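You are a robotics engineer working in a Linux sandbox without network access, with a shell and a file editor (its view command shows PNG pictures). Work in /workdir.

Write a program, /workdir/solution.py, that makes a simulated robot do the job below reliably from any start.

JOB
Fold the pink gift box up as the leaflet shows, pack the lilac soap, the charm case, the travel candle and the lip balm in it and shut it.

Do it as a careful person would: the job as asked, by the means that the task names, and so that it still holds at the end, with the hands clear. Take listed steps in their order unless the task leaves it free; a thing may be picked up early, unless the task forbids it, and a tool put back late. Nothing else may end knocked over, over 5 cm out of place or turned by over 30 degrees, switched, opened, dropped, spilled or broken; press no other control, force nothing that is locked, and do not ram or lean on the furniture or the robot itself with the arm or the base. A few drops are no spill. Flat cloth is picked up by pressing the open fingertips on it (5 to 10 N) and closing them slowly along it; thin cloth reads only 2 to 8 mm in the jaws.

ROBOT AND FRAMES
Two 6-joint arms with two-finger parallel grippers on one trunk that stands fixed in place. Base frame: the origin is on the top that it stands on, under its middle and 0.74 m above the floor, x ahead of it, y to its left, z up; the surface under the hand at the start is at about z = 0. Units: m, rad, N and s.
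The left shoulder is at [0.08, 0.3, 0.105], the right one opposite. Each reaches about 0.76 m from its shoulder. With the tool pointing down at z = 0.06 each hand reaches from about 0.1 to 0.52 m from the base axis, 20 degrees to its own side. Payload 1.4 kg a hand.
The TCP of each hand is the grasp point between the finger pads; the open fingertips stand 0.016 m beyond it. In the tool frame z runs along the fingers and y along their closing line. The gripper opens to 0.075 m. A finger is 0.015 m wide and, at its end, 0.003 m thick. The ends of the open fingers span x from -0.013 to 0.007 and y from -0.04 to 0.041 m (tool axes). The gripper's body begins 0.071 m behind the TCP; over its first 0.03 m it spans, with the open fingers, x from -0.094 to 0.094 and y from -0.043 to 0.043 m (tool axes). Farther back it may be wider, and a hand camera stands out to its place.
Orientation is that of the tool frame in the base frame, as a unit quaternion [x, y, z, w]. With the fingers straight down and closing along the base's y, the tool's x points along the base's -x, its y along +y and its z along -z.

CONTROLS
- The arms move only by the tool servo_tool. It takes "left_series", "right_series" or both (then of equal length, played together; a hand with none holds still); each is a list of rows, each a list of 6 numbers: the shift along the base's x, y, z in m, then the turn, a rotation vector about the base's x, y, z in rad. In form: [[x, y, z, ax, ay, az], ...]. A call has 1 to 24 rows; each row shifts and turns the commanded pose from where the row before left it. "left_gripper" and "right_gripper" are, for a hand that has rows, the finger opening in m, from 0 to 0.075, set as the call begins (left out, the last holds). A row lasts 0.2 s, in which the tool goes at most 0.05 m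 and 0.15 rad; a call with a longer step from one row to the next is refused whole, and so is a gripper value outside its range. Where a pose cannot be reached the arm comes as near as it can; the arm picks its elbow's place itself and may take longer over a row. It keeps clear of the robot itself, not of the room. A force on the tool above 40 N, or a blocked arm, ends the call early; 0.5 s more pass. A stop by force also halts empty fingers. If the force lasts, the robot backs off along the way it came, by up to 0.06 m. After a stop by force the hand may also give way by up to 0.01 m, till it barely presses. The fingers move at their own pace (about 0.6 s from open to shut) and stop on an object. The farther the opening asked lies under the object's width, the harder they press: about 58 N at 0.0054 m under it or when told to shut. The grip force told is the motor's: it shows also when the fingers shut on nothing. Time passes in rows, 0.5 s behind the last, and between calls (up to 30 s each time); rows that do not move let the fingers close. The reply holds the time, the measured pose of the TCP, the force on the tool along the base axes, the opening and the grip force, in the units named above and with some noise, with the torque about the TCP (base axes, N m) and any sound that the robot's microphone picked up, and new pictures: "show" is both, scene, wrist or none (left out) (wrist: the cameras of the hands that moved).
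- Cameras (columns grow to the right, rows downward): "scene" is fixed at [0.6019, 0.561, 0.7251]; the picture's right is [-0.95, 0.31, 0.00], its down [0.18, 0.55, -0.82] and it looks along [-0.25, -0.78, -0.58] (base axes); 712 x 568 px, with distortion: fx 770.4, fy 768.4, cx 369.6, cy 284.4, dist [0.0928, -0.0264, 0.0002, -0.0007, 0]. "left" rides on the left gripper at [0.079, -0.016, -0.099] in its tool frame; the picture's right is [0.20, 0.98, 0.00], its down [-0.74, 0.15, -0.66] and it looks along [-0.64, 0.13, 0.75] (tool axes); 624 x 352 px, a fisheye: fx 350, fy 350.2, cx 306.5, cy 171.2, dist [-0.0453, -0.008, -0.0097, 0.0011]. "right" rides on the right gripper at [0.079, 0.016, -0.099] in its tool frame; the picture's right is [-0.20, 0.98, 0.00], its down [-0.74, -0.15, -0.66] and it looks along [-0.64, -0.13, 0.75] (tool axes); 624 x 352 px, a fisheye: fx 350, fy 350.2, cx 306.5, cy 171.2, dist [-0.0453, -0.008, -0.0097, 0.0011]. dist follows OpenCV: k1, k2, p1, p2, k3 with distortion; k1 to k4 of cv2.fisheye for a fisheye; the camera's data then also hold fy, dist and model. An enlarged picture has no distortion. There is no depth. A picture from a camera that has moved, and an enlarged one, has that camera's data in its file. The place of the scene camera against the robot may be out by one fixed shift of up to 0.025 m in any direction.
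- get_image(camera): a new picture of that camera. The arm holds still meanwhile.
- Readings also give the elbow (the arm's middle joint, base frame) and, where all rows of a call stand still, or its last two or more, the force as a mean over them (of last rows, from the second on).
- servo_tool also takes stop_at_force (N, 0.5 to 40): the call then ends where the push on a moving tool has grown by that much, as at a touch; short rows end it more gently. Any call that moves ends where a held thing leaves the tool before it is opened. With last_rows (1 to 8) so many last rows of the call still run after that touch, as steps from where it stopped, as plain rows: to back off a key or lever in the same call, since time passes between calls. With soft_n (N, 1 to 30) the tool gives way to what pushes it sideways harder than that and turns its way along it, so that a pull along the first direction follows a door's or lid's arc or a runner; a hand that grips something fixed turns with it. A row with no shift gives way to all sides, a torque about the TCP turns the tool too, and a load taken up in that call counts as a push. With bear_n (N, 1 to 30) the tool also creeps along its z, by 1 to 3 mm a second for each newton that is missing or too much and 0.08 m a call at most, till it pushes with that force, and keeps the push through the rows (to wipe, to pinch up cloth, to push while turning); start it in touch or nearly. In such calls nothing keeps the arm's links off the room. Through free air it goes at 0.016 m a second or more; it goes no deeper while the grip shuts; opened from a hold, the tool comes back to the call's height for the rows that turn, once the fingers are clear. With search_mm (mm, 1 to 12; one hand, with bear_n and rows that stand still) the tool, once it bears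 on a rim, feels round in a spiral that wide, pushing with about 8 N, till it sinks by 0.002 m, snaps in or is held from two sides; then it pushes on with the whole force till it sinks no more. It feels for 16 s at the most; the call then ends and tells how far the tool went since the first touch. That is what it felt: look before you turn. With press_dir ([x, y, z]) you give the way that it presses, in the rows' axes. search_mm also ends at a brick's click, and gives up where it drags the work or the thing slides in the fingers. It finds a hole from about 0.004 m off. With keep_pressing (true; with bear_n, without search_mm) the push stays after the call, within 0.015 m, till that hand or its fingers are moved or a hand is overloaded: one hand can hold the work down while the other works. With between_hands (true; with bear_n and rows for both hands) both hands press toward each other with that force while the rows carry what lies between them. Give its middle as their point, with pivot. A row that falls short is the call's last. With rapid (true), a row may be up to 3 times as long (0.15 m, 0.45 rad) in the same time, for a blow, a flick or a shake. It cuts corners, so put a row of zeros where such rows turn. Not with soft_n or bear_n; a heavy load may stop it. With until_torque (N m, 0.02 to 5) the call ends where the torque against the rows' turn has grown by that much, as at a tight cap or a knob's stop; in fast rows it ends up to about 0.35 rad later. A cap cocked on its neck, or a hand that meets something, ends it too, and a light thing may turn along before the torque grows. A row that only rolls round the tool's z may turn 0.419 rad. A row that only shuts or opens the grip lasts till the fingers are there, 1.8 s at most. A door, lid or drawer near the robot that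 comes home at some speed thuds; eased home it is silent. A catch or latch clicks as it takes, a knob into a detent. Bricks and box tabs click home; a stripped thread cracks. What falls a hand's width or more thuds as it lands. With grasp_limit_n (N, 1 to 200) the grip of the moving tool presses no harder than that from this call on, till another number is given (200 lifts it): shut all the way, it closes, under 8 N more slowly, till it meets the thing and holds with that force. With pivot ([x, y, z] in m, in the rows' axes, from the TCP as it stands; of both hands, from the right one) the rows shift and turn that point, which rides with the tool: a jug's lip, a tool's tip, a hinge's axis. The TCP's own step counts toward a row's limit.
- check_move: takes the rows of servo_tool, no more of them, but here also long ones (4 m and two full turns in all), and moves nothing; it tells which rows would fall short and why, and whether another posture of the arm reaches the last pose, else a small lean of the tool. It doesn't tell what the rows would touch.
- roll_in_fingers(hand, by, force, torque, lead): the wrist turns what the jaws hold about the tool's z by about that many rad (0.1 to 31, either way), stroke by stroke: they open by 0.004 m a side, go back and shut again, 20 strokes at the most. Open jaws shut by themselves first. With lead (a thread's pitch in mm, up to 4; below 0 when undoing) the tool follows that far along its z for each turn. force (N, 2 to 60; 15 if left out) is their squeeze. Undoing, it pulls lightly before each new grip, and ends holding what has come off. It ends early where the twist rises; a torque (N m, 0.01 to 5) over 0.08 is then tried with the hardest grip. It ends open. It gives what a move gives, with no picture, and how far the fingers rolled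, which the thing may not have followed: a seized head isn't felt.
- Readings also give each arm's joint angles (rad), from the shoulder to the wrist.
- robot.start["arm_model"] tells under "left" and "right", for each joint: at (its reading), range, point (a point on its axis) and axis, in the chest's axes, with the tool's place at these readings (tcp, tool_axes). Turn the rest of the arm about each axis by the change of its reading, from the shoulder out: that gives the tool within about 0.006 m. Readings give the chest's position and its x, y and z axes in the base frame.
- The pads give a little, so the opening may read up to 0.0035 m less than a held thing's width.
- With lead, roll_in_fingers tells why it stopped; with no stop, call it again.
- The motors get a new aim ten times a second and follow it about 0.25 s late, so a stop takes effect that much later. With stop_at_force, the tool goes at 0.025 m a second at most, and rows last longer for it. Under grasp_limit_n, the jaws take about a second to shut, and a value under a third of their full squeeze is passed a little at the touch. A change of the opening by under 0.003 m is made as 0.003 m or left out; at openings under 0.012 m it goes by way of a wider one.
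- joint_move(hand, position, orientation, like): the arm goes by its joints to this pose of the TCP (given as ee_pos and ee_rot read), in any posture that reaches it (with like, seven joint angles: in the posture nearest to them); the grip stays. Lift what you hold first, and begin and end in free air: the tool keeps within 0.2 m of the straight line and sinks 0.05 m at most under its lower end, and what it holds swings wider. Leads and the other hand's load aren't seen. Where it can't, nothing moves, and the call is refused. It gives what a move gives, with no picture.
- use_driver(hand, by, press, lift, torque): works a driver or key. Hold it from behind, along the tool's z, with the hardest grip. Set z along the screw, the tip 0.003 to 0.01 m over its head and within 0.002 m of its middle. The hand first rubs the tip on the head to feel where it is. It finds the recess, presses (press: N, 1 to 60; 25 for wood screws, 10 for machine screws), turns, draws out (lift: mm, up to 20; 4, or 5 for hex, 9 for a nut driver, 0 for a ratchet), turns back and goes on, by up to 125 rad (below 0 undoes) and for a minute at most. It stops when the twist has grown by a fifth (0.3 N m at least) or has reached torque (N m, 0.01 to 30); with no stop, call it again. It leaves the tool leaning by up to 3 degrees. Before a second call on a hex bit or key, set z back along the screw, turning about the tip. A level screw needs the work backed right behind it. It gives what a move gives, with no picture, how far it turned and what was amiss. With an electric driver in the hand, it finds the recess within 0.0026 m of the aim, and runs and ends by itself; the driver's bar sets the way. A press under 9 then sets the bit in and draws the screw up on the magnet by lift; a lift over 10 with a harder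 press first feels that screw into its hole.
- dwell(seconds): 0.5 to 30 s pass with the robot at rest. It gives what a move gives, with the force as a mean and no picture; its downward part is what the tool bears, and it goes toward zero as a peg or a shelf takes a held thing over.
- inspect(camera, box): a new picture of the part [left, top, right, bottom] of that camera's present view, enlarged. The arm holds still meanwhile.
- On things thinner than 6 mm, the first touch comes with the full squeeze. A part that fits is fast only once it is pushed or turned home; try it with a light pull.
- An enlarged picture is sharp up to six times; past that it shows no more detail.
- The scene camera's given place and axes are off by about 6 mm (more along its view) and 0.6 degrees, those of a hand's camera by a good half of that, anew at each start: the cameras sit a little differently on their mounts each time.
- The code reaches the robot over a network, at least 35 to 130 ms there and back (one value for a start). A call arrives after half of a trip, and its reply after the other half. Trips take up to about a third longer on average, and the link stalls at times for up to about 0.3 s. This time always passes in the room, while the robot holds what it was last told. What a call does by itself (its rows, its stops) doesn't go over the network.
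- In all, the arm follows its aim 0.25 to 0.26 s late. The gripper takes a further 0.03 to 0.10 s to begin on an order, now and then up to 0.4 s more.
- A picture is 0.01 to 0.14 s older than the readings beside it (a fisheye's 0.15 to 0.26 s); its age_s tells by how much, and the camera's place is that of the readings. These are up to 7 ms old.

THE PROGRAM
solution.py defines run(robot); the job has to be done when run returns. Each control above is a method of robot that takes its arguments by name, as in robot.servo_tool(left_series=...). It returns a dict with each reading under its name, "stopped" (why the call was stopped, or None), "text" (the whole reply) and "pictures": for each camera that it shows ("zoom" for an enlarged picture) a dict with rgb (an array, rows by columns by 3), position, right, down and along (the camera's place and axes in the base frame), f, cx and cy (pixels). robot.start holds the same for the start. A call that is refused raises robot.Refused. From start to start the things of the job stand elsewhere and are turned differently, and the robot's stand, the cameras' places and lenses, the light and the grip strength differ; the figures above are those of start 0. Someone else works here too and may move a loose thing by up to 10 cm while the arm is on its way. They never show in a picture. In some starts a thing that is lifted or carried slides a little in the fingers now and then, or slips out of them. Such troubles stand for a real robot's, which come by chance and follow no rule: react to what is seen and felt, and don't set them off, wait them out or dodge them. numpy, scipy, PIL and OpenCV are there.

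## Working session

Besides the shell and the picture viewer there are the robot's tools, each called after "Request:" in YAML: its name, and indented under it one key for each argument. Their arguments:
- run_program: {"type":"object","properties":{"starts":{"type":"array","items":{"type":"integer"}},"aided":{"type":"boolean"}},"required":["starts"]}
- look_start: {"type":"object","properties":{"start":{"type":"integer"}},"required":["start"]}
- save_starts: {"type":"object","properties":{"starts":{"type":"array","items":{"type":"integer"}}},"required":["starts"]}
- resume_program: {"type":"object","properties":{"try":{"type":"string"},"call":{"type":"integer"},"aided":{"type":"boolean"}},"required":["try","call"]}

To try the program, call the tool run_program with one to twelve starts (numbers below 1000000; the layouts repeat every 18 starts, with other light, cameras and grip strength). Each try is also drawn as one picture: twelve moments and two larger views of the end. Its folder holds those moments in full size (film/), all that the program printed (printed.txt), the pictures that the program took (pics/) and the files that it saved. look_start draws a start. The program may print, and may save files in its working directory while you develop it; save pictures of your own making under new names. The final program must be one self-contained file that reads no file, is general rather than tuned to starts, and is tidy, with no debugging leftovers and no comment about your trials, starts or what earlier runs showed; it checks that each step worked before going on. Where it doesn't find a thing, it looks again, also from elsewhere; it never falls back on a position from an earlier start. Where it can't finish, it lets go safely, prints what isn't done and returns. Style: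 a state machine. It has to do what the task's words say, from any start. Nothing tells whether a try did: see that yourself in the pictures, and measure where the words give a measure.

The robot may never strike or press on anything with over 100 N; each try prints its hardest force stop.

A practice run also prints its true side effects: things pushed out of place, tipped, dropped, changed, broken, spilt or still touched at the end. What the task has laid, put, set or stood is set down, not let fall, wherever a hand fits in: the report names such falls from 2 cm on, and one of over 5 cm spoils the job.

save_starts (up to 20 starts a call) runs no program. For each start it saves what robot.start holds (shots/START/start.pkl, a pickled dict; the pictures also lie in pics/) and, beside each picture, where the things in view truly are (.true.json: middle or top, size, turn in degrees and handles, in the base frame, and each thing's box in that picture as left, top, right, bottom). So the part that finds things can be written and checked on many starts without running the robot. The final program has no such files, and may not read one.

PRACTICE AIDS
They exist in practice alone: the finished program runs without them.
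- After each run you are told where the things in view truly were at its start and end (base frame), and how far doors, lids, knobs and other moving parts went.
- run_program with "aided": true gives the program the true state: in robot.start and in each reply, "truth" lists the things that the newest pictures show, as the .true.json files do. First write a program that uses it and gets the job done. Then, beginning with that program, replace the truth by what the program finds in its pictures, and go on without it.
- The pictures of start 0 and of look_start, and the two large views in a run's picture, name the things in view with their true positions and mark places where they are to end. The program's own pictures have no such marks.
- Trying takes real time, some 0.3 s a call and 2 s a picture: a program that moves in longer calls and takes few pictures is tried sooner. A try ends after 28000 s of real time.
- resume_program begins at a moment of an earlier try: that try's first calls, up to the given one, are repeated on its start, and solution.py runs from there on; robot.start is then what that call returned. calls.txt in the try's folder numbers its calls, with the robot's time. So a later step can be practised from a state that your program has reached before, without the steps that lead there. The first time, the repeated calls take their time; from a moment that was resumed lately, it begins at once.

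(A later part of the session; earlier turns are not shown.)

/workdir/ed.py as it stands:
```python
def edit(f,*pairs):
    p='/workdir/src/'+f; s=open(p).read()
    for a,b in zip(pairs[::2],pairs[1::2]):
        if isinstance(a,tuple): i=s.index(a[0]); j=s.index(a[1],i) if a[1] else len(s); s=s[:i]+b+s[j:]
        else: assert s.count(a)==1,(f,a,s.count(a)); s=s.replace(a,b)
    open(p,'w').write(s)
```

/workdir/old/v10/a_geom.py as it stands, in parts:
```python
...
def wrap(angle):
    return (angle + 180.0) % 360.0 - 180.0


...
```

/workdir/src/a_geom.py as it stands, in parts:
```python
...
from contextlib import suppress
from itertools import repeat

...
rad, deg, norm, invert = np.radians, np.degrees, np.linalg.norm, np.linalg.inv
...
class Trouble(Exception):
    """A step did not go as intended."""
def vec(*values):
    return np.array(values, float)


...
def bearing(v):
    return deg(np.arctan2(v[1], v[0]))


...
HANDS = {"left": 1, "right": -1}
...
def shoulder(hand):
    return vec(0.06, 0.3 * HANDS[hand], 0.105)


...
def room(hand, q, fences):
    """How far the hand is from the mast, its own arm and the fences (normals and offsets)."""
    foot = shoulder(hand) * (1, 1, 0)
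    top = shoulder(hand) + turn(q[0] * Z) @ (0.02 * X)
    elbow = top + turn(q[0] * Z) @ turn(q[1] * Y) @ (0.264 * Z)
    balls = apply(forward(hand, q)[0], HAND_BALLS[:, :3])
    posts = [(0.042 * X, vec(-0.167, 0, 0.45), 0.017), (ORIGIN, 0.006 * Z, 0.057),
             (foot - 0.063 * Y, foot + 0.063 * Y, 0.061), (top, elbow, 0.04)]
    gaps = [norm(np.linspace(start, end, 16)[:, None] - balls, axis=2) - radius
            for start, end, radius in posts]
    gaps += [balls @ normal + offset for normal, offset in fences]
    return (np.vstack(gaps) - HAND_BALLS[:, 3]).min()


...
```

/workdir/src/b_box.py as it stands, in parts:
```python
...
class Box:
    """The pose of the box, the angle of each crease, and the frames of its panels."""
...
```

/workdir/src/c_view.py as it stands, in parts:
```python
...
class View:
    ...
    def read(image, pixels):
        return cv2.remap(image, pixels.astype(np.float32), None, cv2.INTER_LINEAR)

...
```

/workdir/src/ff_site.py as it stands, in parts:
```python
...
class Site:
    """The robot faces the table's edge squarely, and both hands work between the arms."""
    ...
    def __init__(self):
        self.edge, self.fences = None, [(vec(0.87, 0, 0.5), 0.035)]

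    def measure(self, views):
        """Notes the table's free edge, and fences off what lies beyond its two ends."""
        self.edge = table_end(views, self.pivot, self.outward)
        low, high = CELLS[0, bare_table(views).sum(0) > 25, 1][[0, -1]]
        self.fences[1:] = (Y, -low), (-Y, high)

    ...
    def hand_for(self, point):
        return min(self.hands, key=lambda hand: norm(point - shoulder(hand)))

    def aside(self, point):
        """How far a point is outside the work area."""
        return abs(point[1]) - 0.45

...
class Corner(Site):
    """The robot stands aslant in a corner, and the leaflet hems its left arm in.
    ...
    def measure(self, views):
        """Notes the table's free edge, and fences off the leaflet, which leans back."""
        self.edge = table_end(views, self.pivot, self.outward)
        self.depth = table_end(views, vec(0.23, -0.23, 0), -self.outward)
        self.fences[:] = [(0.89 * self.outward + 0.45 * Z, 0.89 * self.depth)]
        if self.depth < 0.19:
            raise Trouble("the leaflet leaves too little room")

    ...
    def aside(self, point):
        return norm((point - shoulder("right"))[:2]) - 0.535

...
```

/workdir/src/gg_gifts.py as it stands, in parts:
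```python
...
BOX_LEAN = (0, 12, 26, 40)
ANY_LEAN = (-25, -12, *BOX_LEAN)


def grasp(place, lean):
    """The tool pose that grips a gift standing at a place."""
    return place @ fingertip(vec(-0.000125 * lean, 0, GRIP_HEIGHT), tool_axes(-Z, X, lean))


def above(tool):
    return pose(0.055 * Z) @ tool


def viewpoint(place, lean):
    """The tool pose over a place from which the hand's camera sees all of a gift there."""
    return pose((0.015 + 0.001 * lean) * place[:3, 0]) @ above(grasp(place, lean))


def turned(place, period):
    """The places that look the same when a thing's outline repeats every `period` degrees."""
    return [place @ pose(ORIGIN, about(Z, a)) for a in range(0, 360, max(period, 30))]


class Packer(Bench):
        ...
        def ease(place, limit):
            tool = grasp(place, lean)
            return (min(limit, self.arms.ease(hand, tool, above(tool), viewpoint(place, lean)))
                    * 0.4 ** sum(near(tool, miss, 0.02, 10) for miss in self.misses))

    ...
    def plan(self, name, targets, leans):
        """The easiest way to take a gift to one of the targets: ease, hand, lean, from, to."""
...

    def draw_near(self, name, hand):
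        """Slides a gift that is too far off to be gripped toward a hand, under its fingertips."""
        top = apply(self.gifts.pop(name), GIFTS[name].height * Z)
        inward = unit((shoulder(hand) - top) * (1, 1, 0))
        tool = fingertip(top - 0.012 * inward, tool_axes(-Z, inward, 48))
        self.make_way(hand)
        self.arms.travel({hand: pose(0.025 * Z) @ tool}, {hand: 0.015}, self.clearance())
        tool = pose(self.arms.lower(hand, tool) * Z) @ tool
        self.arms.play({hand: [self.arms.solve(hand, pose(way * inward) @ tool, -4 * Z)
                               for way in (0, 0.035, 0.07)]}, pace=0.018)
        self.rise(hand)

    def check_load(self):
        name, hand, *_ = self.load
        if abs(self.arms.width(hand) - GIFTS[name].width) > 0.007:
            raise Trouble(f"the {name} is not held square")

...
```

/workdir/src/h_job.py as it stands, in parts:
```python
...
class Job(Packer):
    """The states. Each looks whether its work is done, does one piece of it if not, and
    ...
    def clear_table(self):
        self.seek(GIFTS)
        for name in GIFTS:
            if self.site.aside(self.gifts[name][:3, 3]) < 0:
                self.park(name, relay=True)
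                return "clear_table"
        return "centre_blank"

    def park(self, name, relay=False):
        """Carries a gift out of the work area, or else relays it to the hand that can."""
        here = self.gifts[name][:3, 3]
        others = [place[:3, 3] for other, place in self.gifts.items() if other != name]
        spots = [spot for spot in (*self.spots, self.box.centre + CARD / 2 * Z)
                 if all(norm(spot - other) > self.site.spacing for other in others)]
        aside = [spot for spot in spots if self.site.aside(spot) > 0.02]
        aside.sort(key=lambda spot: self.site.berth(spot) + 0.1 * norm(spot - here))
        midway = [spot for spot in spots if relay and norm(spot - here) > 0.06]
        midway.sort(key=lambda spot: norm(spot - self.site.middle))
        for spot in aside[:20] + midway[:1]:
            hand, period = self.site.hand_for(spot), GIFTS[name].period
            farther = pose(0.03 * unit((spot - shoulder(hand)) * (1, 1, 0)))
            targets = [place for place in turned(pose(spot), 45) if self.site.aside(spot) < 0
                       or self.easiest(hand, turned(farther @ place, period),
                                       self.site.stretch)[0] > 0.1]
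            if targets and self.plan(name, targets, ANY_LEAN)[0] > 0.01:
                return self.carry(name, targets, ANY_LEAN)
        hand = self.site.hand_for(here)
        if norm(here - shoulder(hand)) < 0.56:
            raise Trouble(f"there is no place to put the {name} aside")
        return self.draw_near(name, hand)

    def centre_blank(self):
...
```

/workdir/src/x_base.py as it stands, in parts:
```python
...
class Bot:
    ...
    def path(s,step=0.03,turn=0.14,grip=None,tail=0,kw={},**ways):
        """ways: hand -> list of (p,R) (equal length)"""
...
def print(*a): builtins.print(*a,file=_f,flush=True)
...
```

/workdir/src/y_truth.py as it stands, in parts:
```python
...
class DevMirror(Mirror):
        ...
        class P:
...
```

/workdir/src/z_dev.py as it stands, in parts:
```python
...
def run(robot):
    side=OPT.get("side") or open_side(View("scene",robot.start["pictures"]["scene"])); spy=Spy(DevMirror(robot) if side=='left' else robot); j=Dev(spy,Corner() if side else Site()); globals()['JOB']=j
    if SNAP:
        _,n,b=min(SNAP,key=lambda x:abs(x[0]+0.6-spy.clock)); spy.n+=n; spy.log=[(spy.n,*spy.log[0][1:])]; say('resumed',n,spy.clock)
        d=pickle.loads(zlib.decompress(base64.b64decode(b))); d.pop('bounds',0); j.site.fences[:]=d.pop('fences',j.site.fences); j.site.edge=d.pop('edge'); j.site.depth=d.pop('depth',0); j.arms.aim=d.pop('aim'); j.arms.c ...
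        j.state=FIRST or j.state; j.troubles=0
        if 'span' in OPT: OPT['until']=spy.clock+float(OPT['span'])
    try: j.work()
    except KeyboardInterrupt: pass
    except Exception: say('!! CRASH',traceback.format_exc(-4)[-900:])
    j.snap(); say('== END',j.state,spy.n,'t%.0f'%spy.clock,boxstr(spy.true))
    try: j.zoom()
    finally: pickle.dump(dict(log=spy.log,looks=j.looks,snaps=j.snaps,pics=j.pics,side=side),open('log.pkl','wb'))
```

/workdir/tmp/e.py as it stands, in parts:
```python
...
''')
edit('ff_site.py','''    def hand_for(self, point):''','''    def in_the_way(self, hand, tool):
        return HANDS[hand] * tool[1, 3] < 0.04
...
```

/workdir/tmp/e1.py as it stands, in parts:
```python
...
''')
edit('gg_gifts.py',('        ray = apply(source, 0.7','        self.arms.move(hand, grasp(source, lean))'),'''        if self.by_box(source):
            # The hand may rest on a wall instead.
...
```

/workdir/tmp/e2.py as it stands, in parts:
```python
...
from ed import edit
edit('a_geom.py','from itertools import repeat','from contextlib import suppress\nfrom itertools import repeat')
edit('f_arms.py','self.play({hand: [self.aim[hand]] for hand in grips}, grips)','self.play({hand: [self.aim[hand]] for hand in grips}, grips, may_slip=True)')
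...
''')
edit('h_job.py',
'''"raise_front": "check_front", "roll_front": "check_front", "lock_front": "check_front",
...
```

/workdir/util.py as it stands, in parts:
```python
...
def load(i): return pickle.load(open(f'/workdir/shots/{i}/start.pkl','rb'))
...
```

```bash
cd /workdir && head -13 src/a_geom.py && python3 - <<'EOF'
from ed import edit
edit('gg_gifts.py',('''    def draw_near(self, name, hand):
''','''    def check_load(self):
'''),'','''ANY_LEAN = (-25, -12, *BOX_LEAN)
''','''ANY_LEAN = (-25, -12, *BOX_LEAN)
FAR_LEAN = (48,)
''')
edit('h_job.py','''        hand = self.site.hand_for(here)
        if norm(here - shoulder(hand)) < 0.56:
            raise Trouble(f"there is no place to put the {name} aside")
        return self.draw_near(name, hand)
''','''        raise Trouble(f"there is no place to put the {name} aside")
''','''        for spot in aside[:20] + midway[:1]:
''','''        for leans, spot in product((ANY_LEAN, FAR_LEAN), aside[:20] + midway[:1]):
''','''            if targets and self.plan(name, targets, ANY_LEAN)[0] > 0.01:
                return self.carry(name, targets, ANY_LEAN)
''','''            if targets and self.plan(name, targets, leans)[0] > 0.01:
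                return self.carry(name, targets, leans)
''')
edit('a_geom.py','from itertools import repeat','from itertools import product, repeat')
EOF
./mkdev side=right span=15 troubles=1 from=078_start40:pack:3 last=press_home; cat > tmp/pp.py <<'EOF'
# offline: what park would choose, old vs new, from logged snapshots
import sys,time; sys.path.insert(0,'/workdir')
from dev import *
class Stop(Exception): pass
class Rb:
    Refused=Stop
    def dwell(s,**k): return {h+'_ee_'+a:v for h in HANDS for a,v in (('pos',[0.39,0.29*HANDS[h],0.12]),('rot',[0,1,0,0]))}
for r in sys.argv[1:]:
  for d in sorted(glob.glob('/workdir/runs/'+r+'*')):
    try: L=pickle.load(open(d+'/log.pkl','rb'))
    except Exception: continue
    o=[]
    for n,b in L['snaps']:
        s=pickle.loads(b)
        if s['state']!='clear_table' or len(s['gifts'])<4: continue
        j=Job(Rb(),Corner() if L['side'] else Site()); j.site.fences[:]=s['fences']; j.site.edge=s['edge']; j.tracker.errors=s['errors']; j.tracker.box=Box(*s['box']); j.gifts=s['gifts']; j.spots=s['spots']
        def carry(name,targets,leans):
            m,h,lean,a,b=j.plan(name,targets,leans); o.append('%s>%s l%d y%.0f m%.2f'%(name[:3],(b[:2,3]*100).round().astype(int).tolist(),lean,wrap(bearing(b[:,0])-bearing(shoulder(h)-b[:3,3])),m))
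        j.carry=carry
        try: j.clear_table()
        except Trouble as e: o.append(str(e))
    print(d[-11:],*o)
EOF
python3 tmp/pp.py 077 078 073 | cut -c1-260
```

```text
"""Folds the pink gift box, packs the four gifts into it and shuts it."""
from collections import Counter
from contextlib import suppress
from itertools import repeat

import cv2
import numpy as np
from scipy.spatial.transform import Rotation

# ---------------------------------------------------------------- geometry
# Poses are 4 x 4 matrices. Angles are in degrees, except for the arms' joints.

rad, deg, norm, invert = np.radians, np.degrees, np.linalg.norm, np.linalg.inv
resume 078_start40 call 652 clock 1049.6
077_start10 cha>[22, -55] l12 y12 m0.25 tra>[30, -48] l12 y-9 m0.25 lip>[15, -62] l0 y75 m0.24
077_start17 lil>[22, -62] l12 y18 m0.25 tra>[12, -55] l12 y30 m0.25 lip>[32, -55] l12 y-2 m0.26
077_start20 lil>[62, -35] l40 y5 m0.23 cha>[62, -37] l40 y8 m0.23 tra>[62, -45] l40 y15 m0.20 tra>[60, -48] l40 y18 m0.21 lip>[58, -55] l40 y-19 m0.23
077_start22 lil>[28, -38] l12 y64 m0.25 lil>[62, -40] l40 y10 m0.22 cha>[28, -38] l0 y19 m0.17 cha>[28, -38] l0 y19 m0.17 cha>[60, -45] l40 y16 m0.18 tra>[58, -52] l40 y-21 m0.23 lip>[55, -60] l40 y-14 m0.23 lip>[55, -62] l40 y34 m0.23
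077_start38 lil>[62, -35] l40 y5 m0.23 cha>[62, -37] l40 y8 m0.23 tra>[62, -45] l40 y15 m0.20 tra>[60, -48] l40 y18 m0.20 lip>[58, -55] l40 y-19 m0.23
077_start40 lil>[28, -37] l12 y63 m0.25 lil>[62, -40] l40 y10 m0.22 cha>[28, -37] l0 y18 m0.12 cha>[60, -45] l40 y16 m0.16 tra>[58, -52] l40 y-21 m0.23 lip>[55, -60] l40 y-14 m0.23 lip>[55, -60] l40 y-14 m0.23
077_start54 tra>[30, -55] l12 y1 m0.25 lip>[22, -65] l12 y20 m0.25
077_start56 lil>[62, -35] l40 y5 m0.23 cha>[62, -37] l40 y8 m0.23 tra>[62, -45] l40 y15 m0.21 lip>[58, -52] l40 y-21 m0.23
077_start58 lil>[28, -37] l12 y63 m0.25 lil>[62, -40] l40 y10 m0.22 cha>[28, -37] l0 y18 m0.15 cha>[62, -40] l40 y10 m0.15 tra>[60, -48] l40 y18 m0.23 lip>[58, -55] l40 y-19 m0.23
077_start74 lil>[62, -35] l40 y5 m0.23 cha>[62, -37] l40 y8 m0.23 tra>[62, -45] l40 y15 m0.21 lip>[58, -52] l40 y-21 m0.23
077_start94 lil>[28, -38] l12 y64 m0.25 lil>[62, -40] l40 y10 m0.22 cha>[28, -38] l0 y19 m0.14 cha>[62, -42] l40 y12 m0.18 tra>[60, -50] l40 y20 m0.23 lip>[58, -57] l40 y-17 m0.23 lip>[55, -57] l40 y-16 m0.23 lip>[55, -57] l40 y-16 m0.23 lip>[55, -57] l40 y-16
078_start22 lil>[28, -38] l12 y64 m0.25 lil>[62, -40] l40 y10 m0.22 cha>[28, -38] l0 y19 m0.17 cha>[62, -40] l40 y10 m0.17 tra>[60, -48] l40 y18 m0.23 lip>[58, -55] l40 y-19 m0.23
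078_start40 lil>[28, -37] l12 y63 m0.25 lil>[62, -40] l40 y10 m0.22 cha>[28, -37] l0 y18 m0.12 cha>[60, -45] l40 y16 m0.16 tra>[58, -52] l40 y-21 m0.23 lip>[55, -60] l40 y-14 m0.23
078_start58 lil>[28, -37] l12 y63 m0.25 lil>[62, -40] l40 y10 m0.22 cha>[28, -37] l0 y18 m0.15 cha>[62, -40] l40 y10 m0.15 tra>[60, -48] l40 y18 m0.23 lip>[58, -55] l40 y-19 m0.23
078_start64 tra>[30, -48] l12 y-9 m0.25 lip>[15, -62] l12 y-15 m0.25
078_start71 lil>[22, -62] l12 y18 m0.25 tra>[12, -55] l12 y30 m0.25 lip>[32, -55] l12 y-2 m0.26 lip>[32, -55] l12 y-2 m0.26
078_start78 tra>[22, -60] l26 y-29 m0.24 lip>[12, -62] l12 y-11 m0.26
078_start94 lil>[28, -38] l12 y64 m0.25 lil>[62, -40] l40 y10 m0.22 cha>[28, -38] l0 y19 m0.15 cha>[62, -42] l40 y12 m0.18 tra>[60, -50] l40 y20 m0.23 lip>[58, -57] l40 y-17 m0.23 lip>[55, -57] l40 y-16 m0.23 lip>[55, -57] l40 y-16 m0.23Traceback (most recent call last):
  File "/workdir/tmp/pp.py", line 16, in <module>
    j=Job(Rb(),Corner() if L['side'] else Site()); j.site.fences[:]=s['fences']; j.site.edge=s['edge']; j.tracker.errors=s['errors']; j.tracker.box=Box(*s['box']); j.gifts=s['gifts']; j.spots=s['spots']
                           ~^^^^^^^^
KeyError: 'side'
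```

Request:
resume_program:
  try: "078_start40"
  call: 652
  aided: true

```text
start 40: the program ran to its end; ended at 1057 s after 10 calls; force stops 0; side effects: none; picture: runs/083_start40/film.png
truly, at the start (base frame, m): pink gift box middle [0.279, -0.375, 0.002], turned -18.0 degrees; lilac soap middle [0.154, -0.106, 0.013], turned -106.0 degrees; pink gift box inside top [0.279, -0.374, 0.003], turned -18.0 degrees; charm case middle [0.037, -0.109, 0.015], turned -102.0 degrees; travel candle middle [0.477, -0.445, 0.014], turned 169.0 degrees; lip balm middle [0.28, -0.601, 0.012], turned -128.0 degrees; pink gift box right back ear middle [0.413, -0.326, 0.002], turned to 0.0 degrees (shut 90.0, open 0.0); pink gift box right lid wing middle [0.429, -0.241, 0.002], turned to 0.0 degrees (shut 90.0, open 0.0); pink gift box back wall middle [0.305, -0.291, 0.002], turned to -0.0 degrees (shut 90.0, open 0.0); pink gift box lid middle [0.33, -0.212, 0.002], turned to -0.0 degrees (shut 90.0, open 0.0); pink gift box right side middle [0.386, -0.41, 0.002], turned to 0.0 degrees (shut 90.0, open 0.0); pink gift box lid flap middle [0.354, -0.137, 0.002], turned to 0.0 degrees (shut 90.0, open 0.0); pink gift box left lid wing middle [0.233, -0.178, 0.002], turned to 0.0 degrees (shut 90.0, open 0.0); pink gift box left back ear middle [0.197, -0.258, 0.002], turned to 0.0 degrees (shut 90.0, open 0.0); pink gift box right front ear middle [0.359, -0.496, 0.002], turned to -0.0 degrees (shut 90.0, open 0.0); pink gift box front wall middle [0.252, -0.459, 0.002], turned to -0.0 degrees (shut 90.0, open 0.0)
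truly, at the end (base frame, m): pink gift box middle [0.247, -0.077, 0.002], turned -150.0 degrees; lilac soap middle [0.695, -0.393, 0.013], turned -89.0 degrees; pink gift box inside top [0.248, -0.079, 0.003], turned -150.0 degrees; travel candle middle [0.585, -0.53, 0.014], turned 124.0 degrees; lip balm middle [0.579, -0.6, 0.012], turned -83.0 degrees; pink gift box wall top middle [0.216, -0.022, 0.045], turned to 76.8 degrees (shut 90.0, open 0.0); pink gift box right side middle [0.167, -0.123, 0.023], turned to 89.5 degrees (shut 90.0, open 0.0); pink gift box right front ear middle [0.16, -0.054, 0.023], turned to 89.5 degrees (shut 90.0, open 0.0); pink gift box right lid wing middle [0.253, -0.265, 0.046], turned to 88.1 degrees (shut 90.0, open 0.0); pink gift box right back ear middle [0.221, -0.167, 0.023], turned to 86.5 degrees (shut 90.0, open 0.0); pink gift box inner wall middle [0.217, -0.026, 0.025], turned to 102.0 degrees (shut 90.0, open 0.0); pink gift box front wall middle [0.214, -0.019, 0.023], turned to 89.5 degrees (shut 90.0, open 0.0); pink gift box lid flap middle [0.364, -0.282, 0.061], turned to 42.3 degrees (shut 90.0, open 0.0); pink gift box lid middle [0.33, -0.223, 0.03], turned to -0.7 degrees (shut 90.0, open 0.0); pink gift box left lid wing middle [0.404, -0.178, 0.046], turned to 90.4 degrees (shut 90.0, open 0.0); pink gift box back wall middle [0.29, -0.153, 0.008], turned to 16.4 degrees (shut 90.0, open 0.0)
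truly, parts that move: pink gift box right back ear turns from 90 (shut) to 0 (open) degrees: 0 at the start, 0 to 86.5 on the way, 86.5 at the end; pink gift box right lid wing turns from 90 (shut) to 0 (open) degrees: 0 at the start, 0 to 88.1 on the way, 88.1 at the end; pink gift box back wall turns from 90 (shut) to 0 (open) degrees: -0 at the start, -0 to 16.4 on the way, 16.4 at the end; pink gift box lid turns from 90 (shut) to 0 (open) degrees: -0 at the start, -0.7 to -0 on the way, -0.7 at the end; pink gift box right side turns from 90 (shut) to 0 (open) degrees: 0 at the start, 0 to 89.5 on the way, 89.5 at the end; pink gift box lid flap turns from 90 (shut) to 0 (open) degrees: 0 at the start, 0 to 42.3 on the way, 42.3 at the end; pink gift box left lid wing turns from 90 (shut) to 0 (open) degrees: 0 at the start, 0 to 90.4 on the way, 90.4 at the end; pink gift box left back ear turns from 90 (shut) to 0 (open) degrees: 0 at the start, 0 to 85.7 on the way, 85.7 at the end
```

```bash
cd /workdir && ./out 083 40 | cut -c1-160; python3 tmp/pk.py 083; ./mkdev; python3 dry.py 0 2>&1 | tail -1 | cut -c1-200; python3 dry.py 4 0 2>&1 | tail -1 | cut -c1-200; ./mkfinal; python3 -m pyflakes solution.py 2>&1 | head
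```

```text
#### 083_start40
resumed 652 1051.0
== pack 653 t1051 (247,-78,2) h120 ba=16 tu=42 be+86 w+88 be-86 w-90
  . gifts lilac [-10, 11] charm [-18, -1] trave [-10, 5] lip b [-4, 0]
== recover 653 t1051 (247,-78,2) h120 ba=16 tu=42 be+86 w+88 be-86 w-90
!! TROUBLE there is no place to put the lilac soap aside ['pack', 'park']
   653  (247,-78,2) h120 ba=16 tu=42 be+86 w+88 be-86 w-90 | w 74.9 74.9 F [-2, 1, -1] [1, 0, 1]
  . look 660 lr q0.83 -5 +2 +1.0 to 86/77
== pack 660 t1056 (247,-78,2) h120 ba=16 tu=42 be+86 w+88 be-86 w-90
  . gifts lilac [-10, 11] charm [-18, -1] trave [-10, 5] lip b [-4, 0]
== recover 660 t1056 (247,-78,2) h120 ba=16 tu=42 be+86 w+88 be-86 w-90
!! TROUBLE there is no place to put the lilac soap aside ['pack', 'park']
   660  (247,-78,2) h120 ba=16 tu=42 be+86 w+88 be-86 w-90 | w 74.9 74.9 F [2, -2, 1] [0, -1, 1]
== END recover 661 t1056 (247,-78,2) h120 ba=16 tu=42 be+86 w+88 be-86 w-90
== END done 411 t800 (261,-298,2) h-5 
== END done 582 t1098 (279,-375,2) h-108 
2226 lines; longest 100
python3.13: No module named pyflakes
```

```bash
cd /workdir && cat > tmp/pq.py <<'EOF'
import sys; sys.argv=sys.argv[:1]; exec(open('/workdir/tmp/pp.py').read())
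for r,n0 in (('078_start40',652),('078_start94',712)):
    L=Run(r).L; s=[pickle.loads(b) for n,b in L['snaps'] if n==n0][0]
    j=Job(Rb(),Corner()); j.site.fences[:]=s['fences']; j.site.edge=s['edge']; j.tracker.errors=s['errors']; j.tracker.box=Box(*s['box']); j.gifts=s['gifts']; j.spots=s['spots']
    name='lilac soap'; h='right'; P=j.gifts[name]; print(r,P[:3,3],norm((P[:3,3]-shoulder(h))[:2]),deg(j.tracker.errors[18:24]))
    for lean in (40,48,52):
        print(lean,[[round(j.arms.ease(h,x),2) for x in (grasp(p,lean),above(grasp(p,lean)),viewpoint(p,lean))] for p in turned(P,180)])
    others=[p[:3,3] for o,p in j.gifts.items() if o!=name]
    sp=[q for q in j.spots if all(norm(q-o)>j.site.spacing for o in others) and j.site.aside(q)>0.02]; sp.sort(key=j.site.berth)
    print([(q[:2]*100).round().astype(int).tolist() for q in sp[:30]])
    def carry(name,targets,leans):
        m,h,lean,a,b=j.plan(name,targets,leans); print('carry',b[:2,3],lean,m)
    j.carry=carry
    try: j.park(name)
    except Trouble as e: print(e)
EOF
python3 tmp/pq.py | sed 's/np.float64//g'
```

```text
078_start40 [ 0.6851 -0.3817  0.    ] 0.6304194084088344 [ 0.4964 -0.1051  0.946  -1.0487  1.0163  1.2376]
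40 [[(-0.1), (-0.28), (0.35)], [(-1.01), (-1.01), (-1.01)]]
48 [[(-0.11), (0.09), (0.38)], [(-1.02), (-1.02), (-1.02)]]
52 [[(-0.12), (0.08), (0.4)], [(-1.02), (-1.02), (-1.03)]]
[[62, -30], [62, -32], [62, -27], [62, -35], [62, -25], [62, -37], [62, -22], [50, -65], [60, -68], [58, -68], [62, -68], [55, -68], [52, -68], [50, -68], [48, -68], [60, -70], [58, -70], [62, -70], [55, -70], [52, -70], [50, -70], [48, -70], [60, -72], [58, -72], [62, -72], [45, -70], [55, -72], [52, -72], [50, -72], [48, -72]]
there is no place to put the lilac soap aside
078_start94 [ 0.6537 -0.3209  0.    ] 0.5941029590138647 [ 0.2537 -0.1297  0.41   -0.4526  0.9857  1.0219]
40 [[(-0.11), (-0.27), (0.29)], [(-0.57), (-0.65), (-0.65)]]
48 [[(-0.13), (0.07), (0.52)], [(-0.68), (-0.76), (-0.76)]]
52 [[(-0.13), (0.06), (0.54)], [(-0.74), (-0.81), (-0.82)]]
[[62, -25], [62, -22], [62, -60], [62, -62], [60, -65], [58, -65], [62, -65], [55, -65], [52, -65], [50, -65], [60, -68], [58, -68], [62, -68], [55, -68], [52, -68], [50, -68], [48, -68], [60, -70], [58, -70], [62, -70], [55, -70], [52, -70], [50, -70], [48, -70], [60, -72], [58, -72], [62, -72], [45, -70], [55, -72], [52, -72]]
there is no place to put the lilac soap aside
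```

```bash
cd /workdir && grep -n -i "leaf\|wall" dry.py | cut -c1-330; python3 - <<'EOF'
import pickle,glob
for d in sorted(glob.glob('/workdir/runs/07[78]*')):
    try: L=pickle.load(open(d+'/log.pkl','rb'))
    except Exception: continue
    if L['side']: s=pickle.loads(L['snaps'][-1][1]); print(d[-11:],round(s['depth'],3),round(s['edge'],3),[ (t['centre'],t.get('size'),t.get('yaw')) for n,t in s['T'].items() if n=='leaflet'])
EOF
```

```text
38:    a,b=LEAF[st][:2]; bare=((CELLS@Corner.outward<EDGE)&(CELLS@vec(-.707,.707,0)<.25)&(((CELLS-a)@np.cross(Z,unit(b-a))<0)|(((CELLS-b)@unit(b-a)>.03)&(CELLS@Corner.outward>-.47)))).astype(np.uint8)
077_start20 0.276 0.23 [([0.497, 0.022, 0.133], [0.42, 0.193, 0.265], -38.0)]
077_start22 0.233 0.272 [([0.409, 0.08, 0.133], [0.42, 0.193, 0.265], -55.0)]
077_start38 0.272 0.23 [([0.495, 0.021, 0.133], [0.42, 0.193, 0.265], -37.0)]
077_start40 0.236 0.272 [([0.438, 0.026, 0.133], [0.42, 0.193, 0.265], -52.0)]
077_start56 0.275 0.23 [([0.497, 0.021, 0.133], [0.42, 0.193, 0.265], -38.0)]
077_start58 0.236 0.272 [([0.452, 0.018, 0.133], [0.42, 0.193, 0.265], -49.0)]
077_start74 0.275 0.233 [([0.497, 0.022, 0.133], [0.42, 0.193, 0.265], -38.0)]
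077_start94 0.23 0.276 [([0.452, 0.017, 0.133], [0.42, 0.193, 0.265], -50.0)]
078_start22 0.233 0.272 [([0.453, 0.018, 0.133], [0.42, 0.193, 0.265], -49.0)]
078_start40 0.233 0.272 [([0.451, 0.013, 0.133], [0.42, 0.193, 0.265], -50.0)]
078_start58 0.236 0.269 [([0.453, 0.019, 0.133], [0.42, 0.193, 0.265], -49.0)]
078_start94 0.233 0.276 [([0.451, 0.013, 0.133], [0.42, 0.193, 0.265], -50.0)]
```

```bash
cd /workdir && python3 - <<'EOF'
import cv2,glob,numpy as np
a=[cv2.imread(sorted(glob.glob(f'runs/{r}/pics/*scene.png'))[0]) for r in ('078_start40','077_start20')]
cv2.imwrite('tmp/a.png',np.hstack(a))
EOF
```

```text
(no output)
```

View /workdir/tmp/a.png

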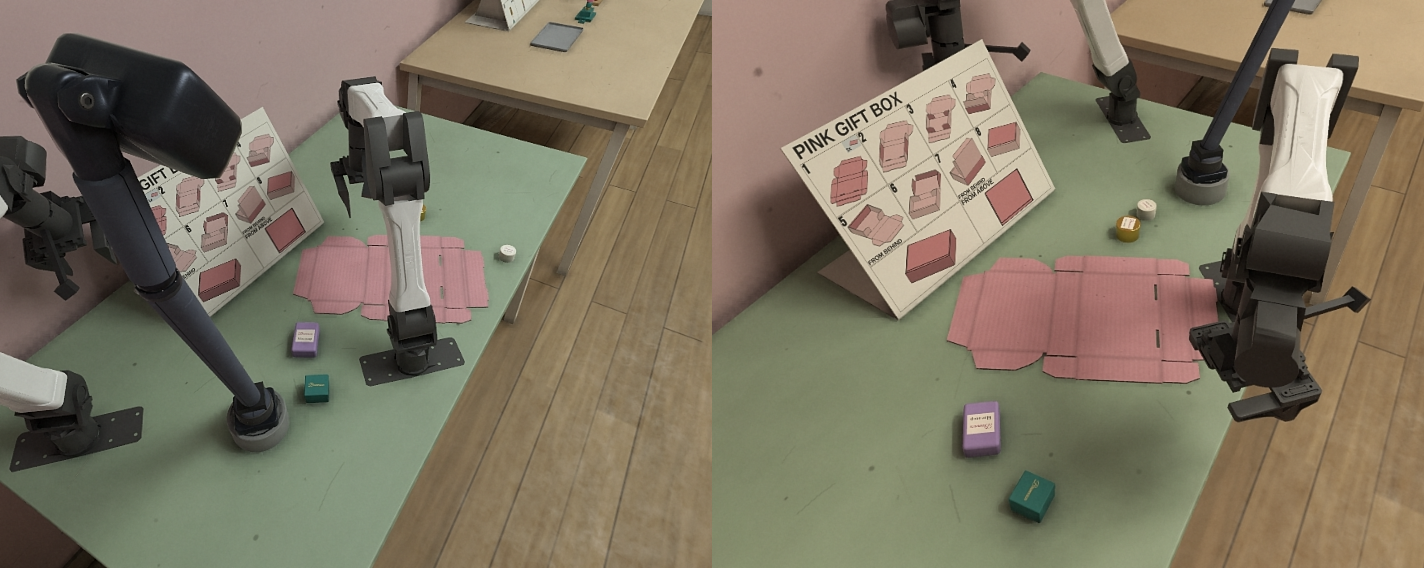

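```bash
cd /workdir && python3 - <<'EOF'
from ed import edit
edit('a_geom.py','''    """How far the hand is from the mast, its own arm and the fences (normals and offsets)."""
''','''    """How far the hand is from the mast, its own arm and the fences.

    A fence has a row for each of its faces: the normal and the offset.
    """
''','''    gaps += [balls @ normal + offset for normal, offset in fences]
''','''    gaps += [(balls @ fence[:, :3].T + fence[:, 3]).max(axis=1) for fence in fences]
''')
edit('ff_site.py','[(vec(0.87, 0, 0.5), 0.035)]','[vec((0.87, 0, 0.5, 0.035))]',
'self.fences[1:] = (Y, -low), (-Y, high)','self.fences[1:] = vec((*Y, -low)), vec((*-Y, high))',
'''        self.fences[:] = [(0.89 * self.outward + 0.45 * Z, 0.89 * self.depth)]
''','''        face, end = 0.89 * self.outward + 0.45 * Z, np.cross(Z, self.outward)
        self.fences[:] = [vec((*face, 0.89 * self.depth), (*end, -0.58))]
''')
s=open('src/z_dev.py').read()
s=s.replace("j.site.depth=d.pop('depth',0);","j.site.depth=d.pop('depth',0); j.site.fences[:]=[f if isinstance(f,np.ndarray) else vec((*f[0],f[1]),(.707,-.707,0,-.58)) for f in j.site.fences];")
open('src/z_dev.py','w').write(s)
for f in ('tmp/pp.py','tmp/pq.py'):
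    s=open(f).read().replace("j.site.fences[:]=s['fences']","j.site.fences[:]=[vec((*f[0],f[1]),*[(.707,-.707,0,-.58)]*bool(L['side'])) for f in s['fences']]"); open(f,'w').write(s)
EOF
grep -n "fences" dry.py | cut -c1-200; python3 tmp/pq.py | sed 's/np.float64//g' | grep -v "^\[\["; python3 tmp/pp.py 077_start2 078 | cut -c1-230; ./mkdev; python3 dry.py 0 2>&1 | tail -1 | cut -c1-200; python3 dry.py 4 0 2>&1 | tail -12 | cut -c1-200; ./mkdev side=right span=15 troubles=0 from=078_start40:pack:3 last=press_home
```

```text
078_start40 [ 0.6851 -0.3817  0.    ] 0.6304194084088344 [ 0.4964 -0.1051  0.946  -1.0487  1.0163  1.2376]
40 [[(0.18), (-0.28), (0.56)], [(-1.01), (-1.01), (-1.01)]]
48 [[(0.54), (0.42), (0.59)], [(-1.02), (-1.02), (-1.02)]]
52 [[(0.51), (0.5), (0.61)], [(-1.02), (-1.02), (-1.03)]]
carry [ 0.625 -0.325] 48 0.1365793356146617
078_start94 [ 0.6537 -0.3209  0.    ] 0.5941029590138647 [ 0.2537 -0.1297  0.41   -0.4526  0.9857  1.0219]
40 [[(0.1), (-0.27), (0.29)], [(-0.57), (-0.65), (-0.65)]]
48 [[(0.3), (0.24), (0.52)], [(-0.68), (-0.76), (-0.76)]]
52 [[(0.3), (0.36), (0.54)], [(-0.74), (-0.81), (-0.82)]]
carry [ 0.525 -0.65 ] 48 0.2164312785805538
077_start20 lil>[62, -30] l40 y0 m0.23 cha>[62, -37] l40 y8 m0.23 tra>[62, -45] l40 y15 m0.20 tra>[60, -48] l40 y18 m0.21 lip>[58, -55] l40 y-19 m0.23
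077_start22 lil>[28, -38] l12 y64 m0.25 lil>[62, -35] l40 y5 m0.22 cha>[28, -38] l0 y19 m0.17 cha>[28, -38] l0 y19 m0.17 cha>[60, -45] l40 y16 m0.18 tra>[58, -52] l40 y-21 m0.23 lip>[55, -60] l40 y-14 m0.23 lip>[55, -62] l40 y34 m
078_start22 lil>[28, -38] l12 y64 m0.25 lil>[62, -35] l40 y5 m0.22 cha>[28, -38] l0 y19 m0.17 cha>[62, -40] l40 y10 m0.17 tra>[60, -48] l40 y18 m0.23 lip>[58, -55] l40 y-19 m0.23
078_start40 lil>[28, -37] l12 y63 m0.25 lil>[62, -32] l40 y3 m0.11 cha>[28, -37] l0 y18 m0.12 cha>[60, -45] l40 y16 m0.16 tra>[58, -52] l40 y-21 m0.23 lip>[55, -60] l40 y-14 m0.23
078_start58 lil>[28, -37] l12 y63 m0.25 lil>[62, -32] l40 y3 m0.14 cha>[28, -37] l0 y18 m0.15 cha>[62, -40] l40 y10 m0.15 tra>[60, -48] l40 y18 m0.23 lip>[58, -55] l40 y-19 m0.23
078_start64 tra>[30, -48] l12 y-9 m0.25 lip>[15, -62] l12 y-15 m0.25
078_start71 lil>[22, -62] l12 y18 m0.25 tra>[12, -55] l12 y30 m0.25 lip>[32, -55] l12 y-2 m0.26 lip>[32, -55] l12 y-2 m0.26
078_start78 tra>[22, -60] l26 y-29 m0.24 lip>[12, -62] l12 y-11 m0.26
078_start94 lil>[28, -38] l12 y64 m0.25 lil>[62, -35] l40 y5 m0.22 cha>[28, -38] l0 y19 m0.15 cha>[62, -42] l40 y12 m0.18 tra>[60, -50] l40 y20 m0.23 lip>[58, -57] l40 y-17 m0.23 lip>[55, -57] l40 y-16 m0.23 lip>[55, -57] l40 y-16
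== END done 411 t800 (261,-298,2) h-5 
lock_front/release/grip arms body-body=9,
lock_front/release arms body-body=8, box foot=0,
fold_tuck/take/clamp box foot=0,
fold_tuck/shift_box/guide box foot=0,
fold_wing/slide_on/travel r table=3,
fold_wing/slide_on r table=1,
crease_wings/rise l slack=-4,
crease_wings/look/pose_arms l slack=0,
pack/take/move r room=7,
pack/take/clamp r room=7,
pack/shift_box/guide r room=8,
== END done 581 t1095 (279,-375,2) h-108 
resume 078_start40 call 652 clock 1049.6
```

Request:
resume_program:
  try: "078_start40"
  call: 652
  aided: true

```text
start 40: the program ran to its end; ended at 1088 s after 28 calls; force stops 0; side effects: none; picture: runs/084_start40/film.png
truly, at the start (base frame, m): pink gift box middle [0.279, -0.375, 0.002], turned -18.0 degrees; lilac soap middle [0.154, -0.106, 0.013], turned -106.0 degrees; pink gift box inside top [0.279, -0.374, 0.003], turned -18.0 degrees; charm case middle [0.037, -0.109, 0.015], turned -102.0 degrees; travel candle middle [0.477, -0.445, 0.014], turned 169.0 degrees; lip balm middle [0.28, -0.601, 0.012], turned -128.0 degrees; pink gift box right back ear middle [0.413, -0.326, 0.002], turned to 0.0 degrees (shut 90.0, open 0.0); pink gift box right lid wing middle [0.429, -0.241, 0.002], turned to 0.0 degrees (shut 90.0, open 0.0); pink gift box back wall middle [0.305, -0.291, 0.002], turned to -0.0 degrees (shut 90.0, open 0.0); pink gift box lid middle [0.33, -0.212, 0.002], turned to -0.0 degrees (shut 90.0, open 0.0); pink gift box right side middle [0.386, -0.41, 0.002], turned to 0.0 degrees (shut 90.0, open 0.0); pink gift box lid flap middle [0.354, -0.137, 0.002], turned to 0.0 degrees (shut 90.0, open 0.0); pink gift box left lid wing middle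 [0.233, -0.178, 0.002], turned to 0.0 degrees (shut 90.0, open 0.0); pink gift box left back ear middle [0.197, -0.258, 0.002], turned to 0.0 degrees (shut 90.0, open 0.0); pink gift box right front ear middle [0.359, -0.496, 0.002], turned to -0.0 degrees (shut 90.0, open 0.0); pink gift box front wall middle [0.252, -0.459, 0.002], turned to -0.0 degrees (shut 90.0, open 0.0)
truly, at the end (base frame, m): pink gift box middle [0.247, -0.077, 0.002], turned -150.0 degrees; pink gift box inside top [0.248, -0.079, 0.003], turned -150.0 degrees; travel candle middle [0.585, -0.53, 0.014], turned 124.0 degrees; lip balm middle [0.579, -0.6, 0.012], turned -83.0 degrees; pink gift box wall top middle [0.216, -0.022, 0.045], turned to 76.8 degrees (shut 90.0, open 0.0); pink gift box right side middle [0.167, -0.123, 0.023], turned to 89.5 degrees (shut 90.0, open 0.0); pink gift box right front ear middle [0.16, -0.054, 0.023], turned to 89.5 degrees (shut 90.0, open 0.0); pink gift box right lid wing middle [0.253, -0.265, 0.046], turned to 88.1 degrees (shut 90.0, open 0.0); pink gift box inner wall middle [0.217, -0.026, 0.025], turned to 102.0 degrees (shut 90.0, open 0.0); pink gift box right back ear middle [0.221, -0.167, 0.023], turned to 86.5 degrees (shut 90.0, open 0.0); pink gift box front wall middle [0.214, -0.019, 0.023], turned to 89.5 degrees (shut 90.0, open 0.0); pink gift box lid middle [0.33, -0.223, 0.03], turned to -0.7 degrees (shut 90.0, open 0.0); pink gift box lid flap middle [0.364, -0.282, 0.061], turned to 42.3 degrees (shut 90.0, open 0.0); pink gift box left lid wing middle [0.404, -0.178, 0.046], turned to 90.4 degrees (shut 90.0, open 0.0); pink gift box back wall middle [0.29, -0.153, 0.008], turned to 16.4 degrees (shut 90.0, open 0.0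); pink gift box left back ear middle [0.338, -0.101, 0.023], turned to 85.7 degrees (shut 90.0, open 0.0)
truly, parts that move: pink gift box right back ear turns from 90 (shut) to 0 (open) degrees: 0 at the start, 0 to 86.5 on the way, 86.5 at the end; pink gift box right lid wing turns from 90 (shut) to 0 (open) degrees: 0 at the start, 0 to 88.1 on the way, 88.1 at the end; pink gift box back wall turns from 90 (shut) to 0 (open) degrees: -0 at the start, -0 to 16.4 on the way, 16.4 at the end; pink gift box lid turns from 90 (shut) to 0 (open) degrees: -0 at the start, -0.7 to -0 on the way, -0.7 at the end; pink gift box right side turns from 90 (shut) to 0 (open) degrees: 0 at the start, 0 to 89.5 on the way, 89.5 at the end; pink gift box lid flap turns from 90 (shut) to 0 (open) degrees: 0 at the start, 0 to 42.3 on the way, 42.3 at the end; pink gift box left lid wing turns from 90 (shut) to 0 (open) degrees: 0 at the start, 0 to 90.4 on the way, 90.4 at the end; pink gift box left back ear turns from 90 (shut) to 0 (open) degrees: 0 at the start, 0 to 85.7 on the way, 85.7 at the end
```

```bash
cd /workdir && ./out 084 40 | cut -c1-160; python3 tmp/pk.py 084; ./mkfinal; mkdir -p old/v12 && cp src/*.py old/v12/
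```

```text
#### 084_start40
resumed 652 1051.0
== pack 653 t1051 (247,-78,2) h120 ba=16 tu=42 be+86 w+88 be-86 w-90
  . gifts lilac [-10, 11] charm [-18, -1] trave [-10, 5] lip b [-4, 0]
  . pick r 48 level 5
  . put lilac [-11, 10] [ 0.62 -0.32] [-411. -261.]
  . look 678 lr q0.84 -4 +2 +0.8 to 86/77
== END pack 678 t1087 (247,-78,2) h120 ba=16 tu=42 be+86 w+88 be-86 w-90
start40 665 pack lilac lean 48 r 0.64 gift-tip [-3. -5.] after [-3. -9.] tipz 17 w 48
2230 lines; longest 100
```

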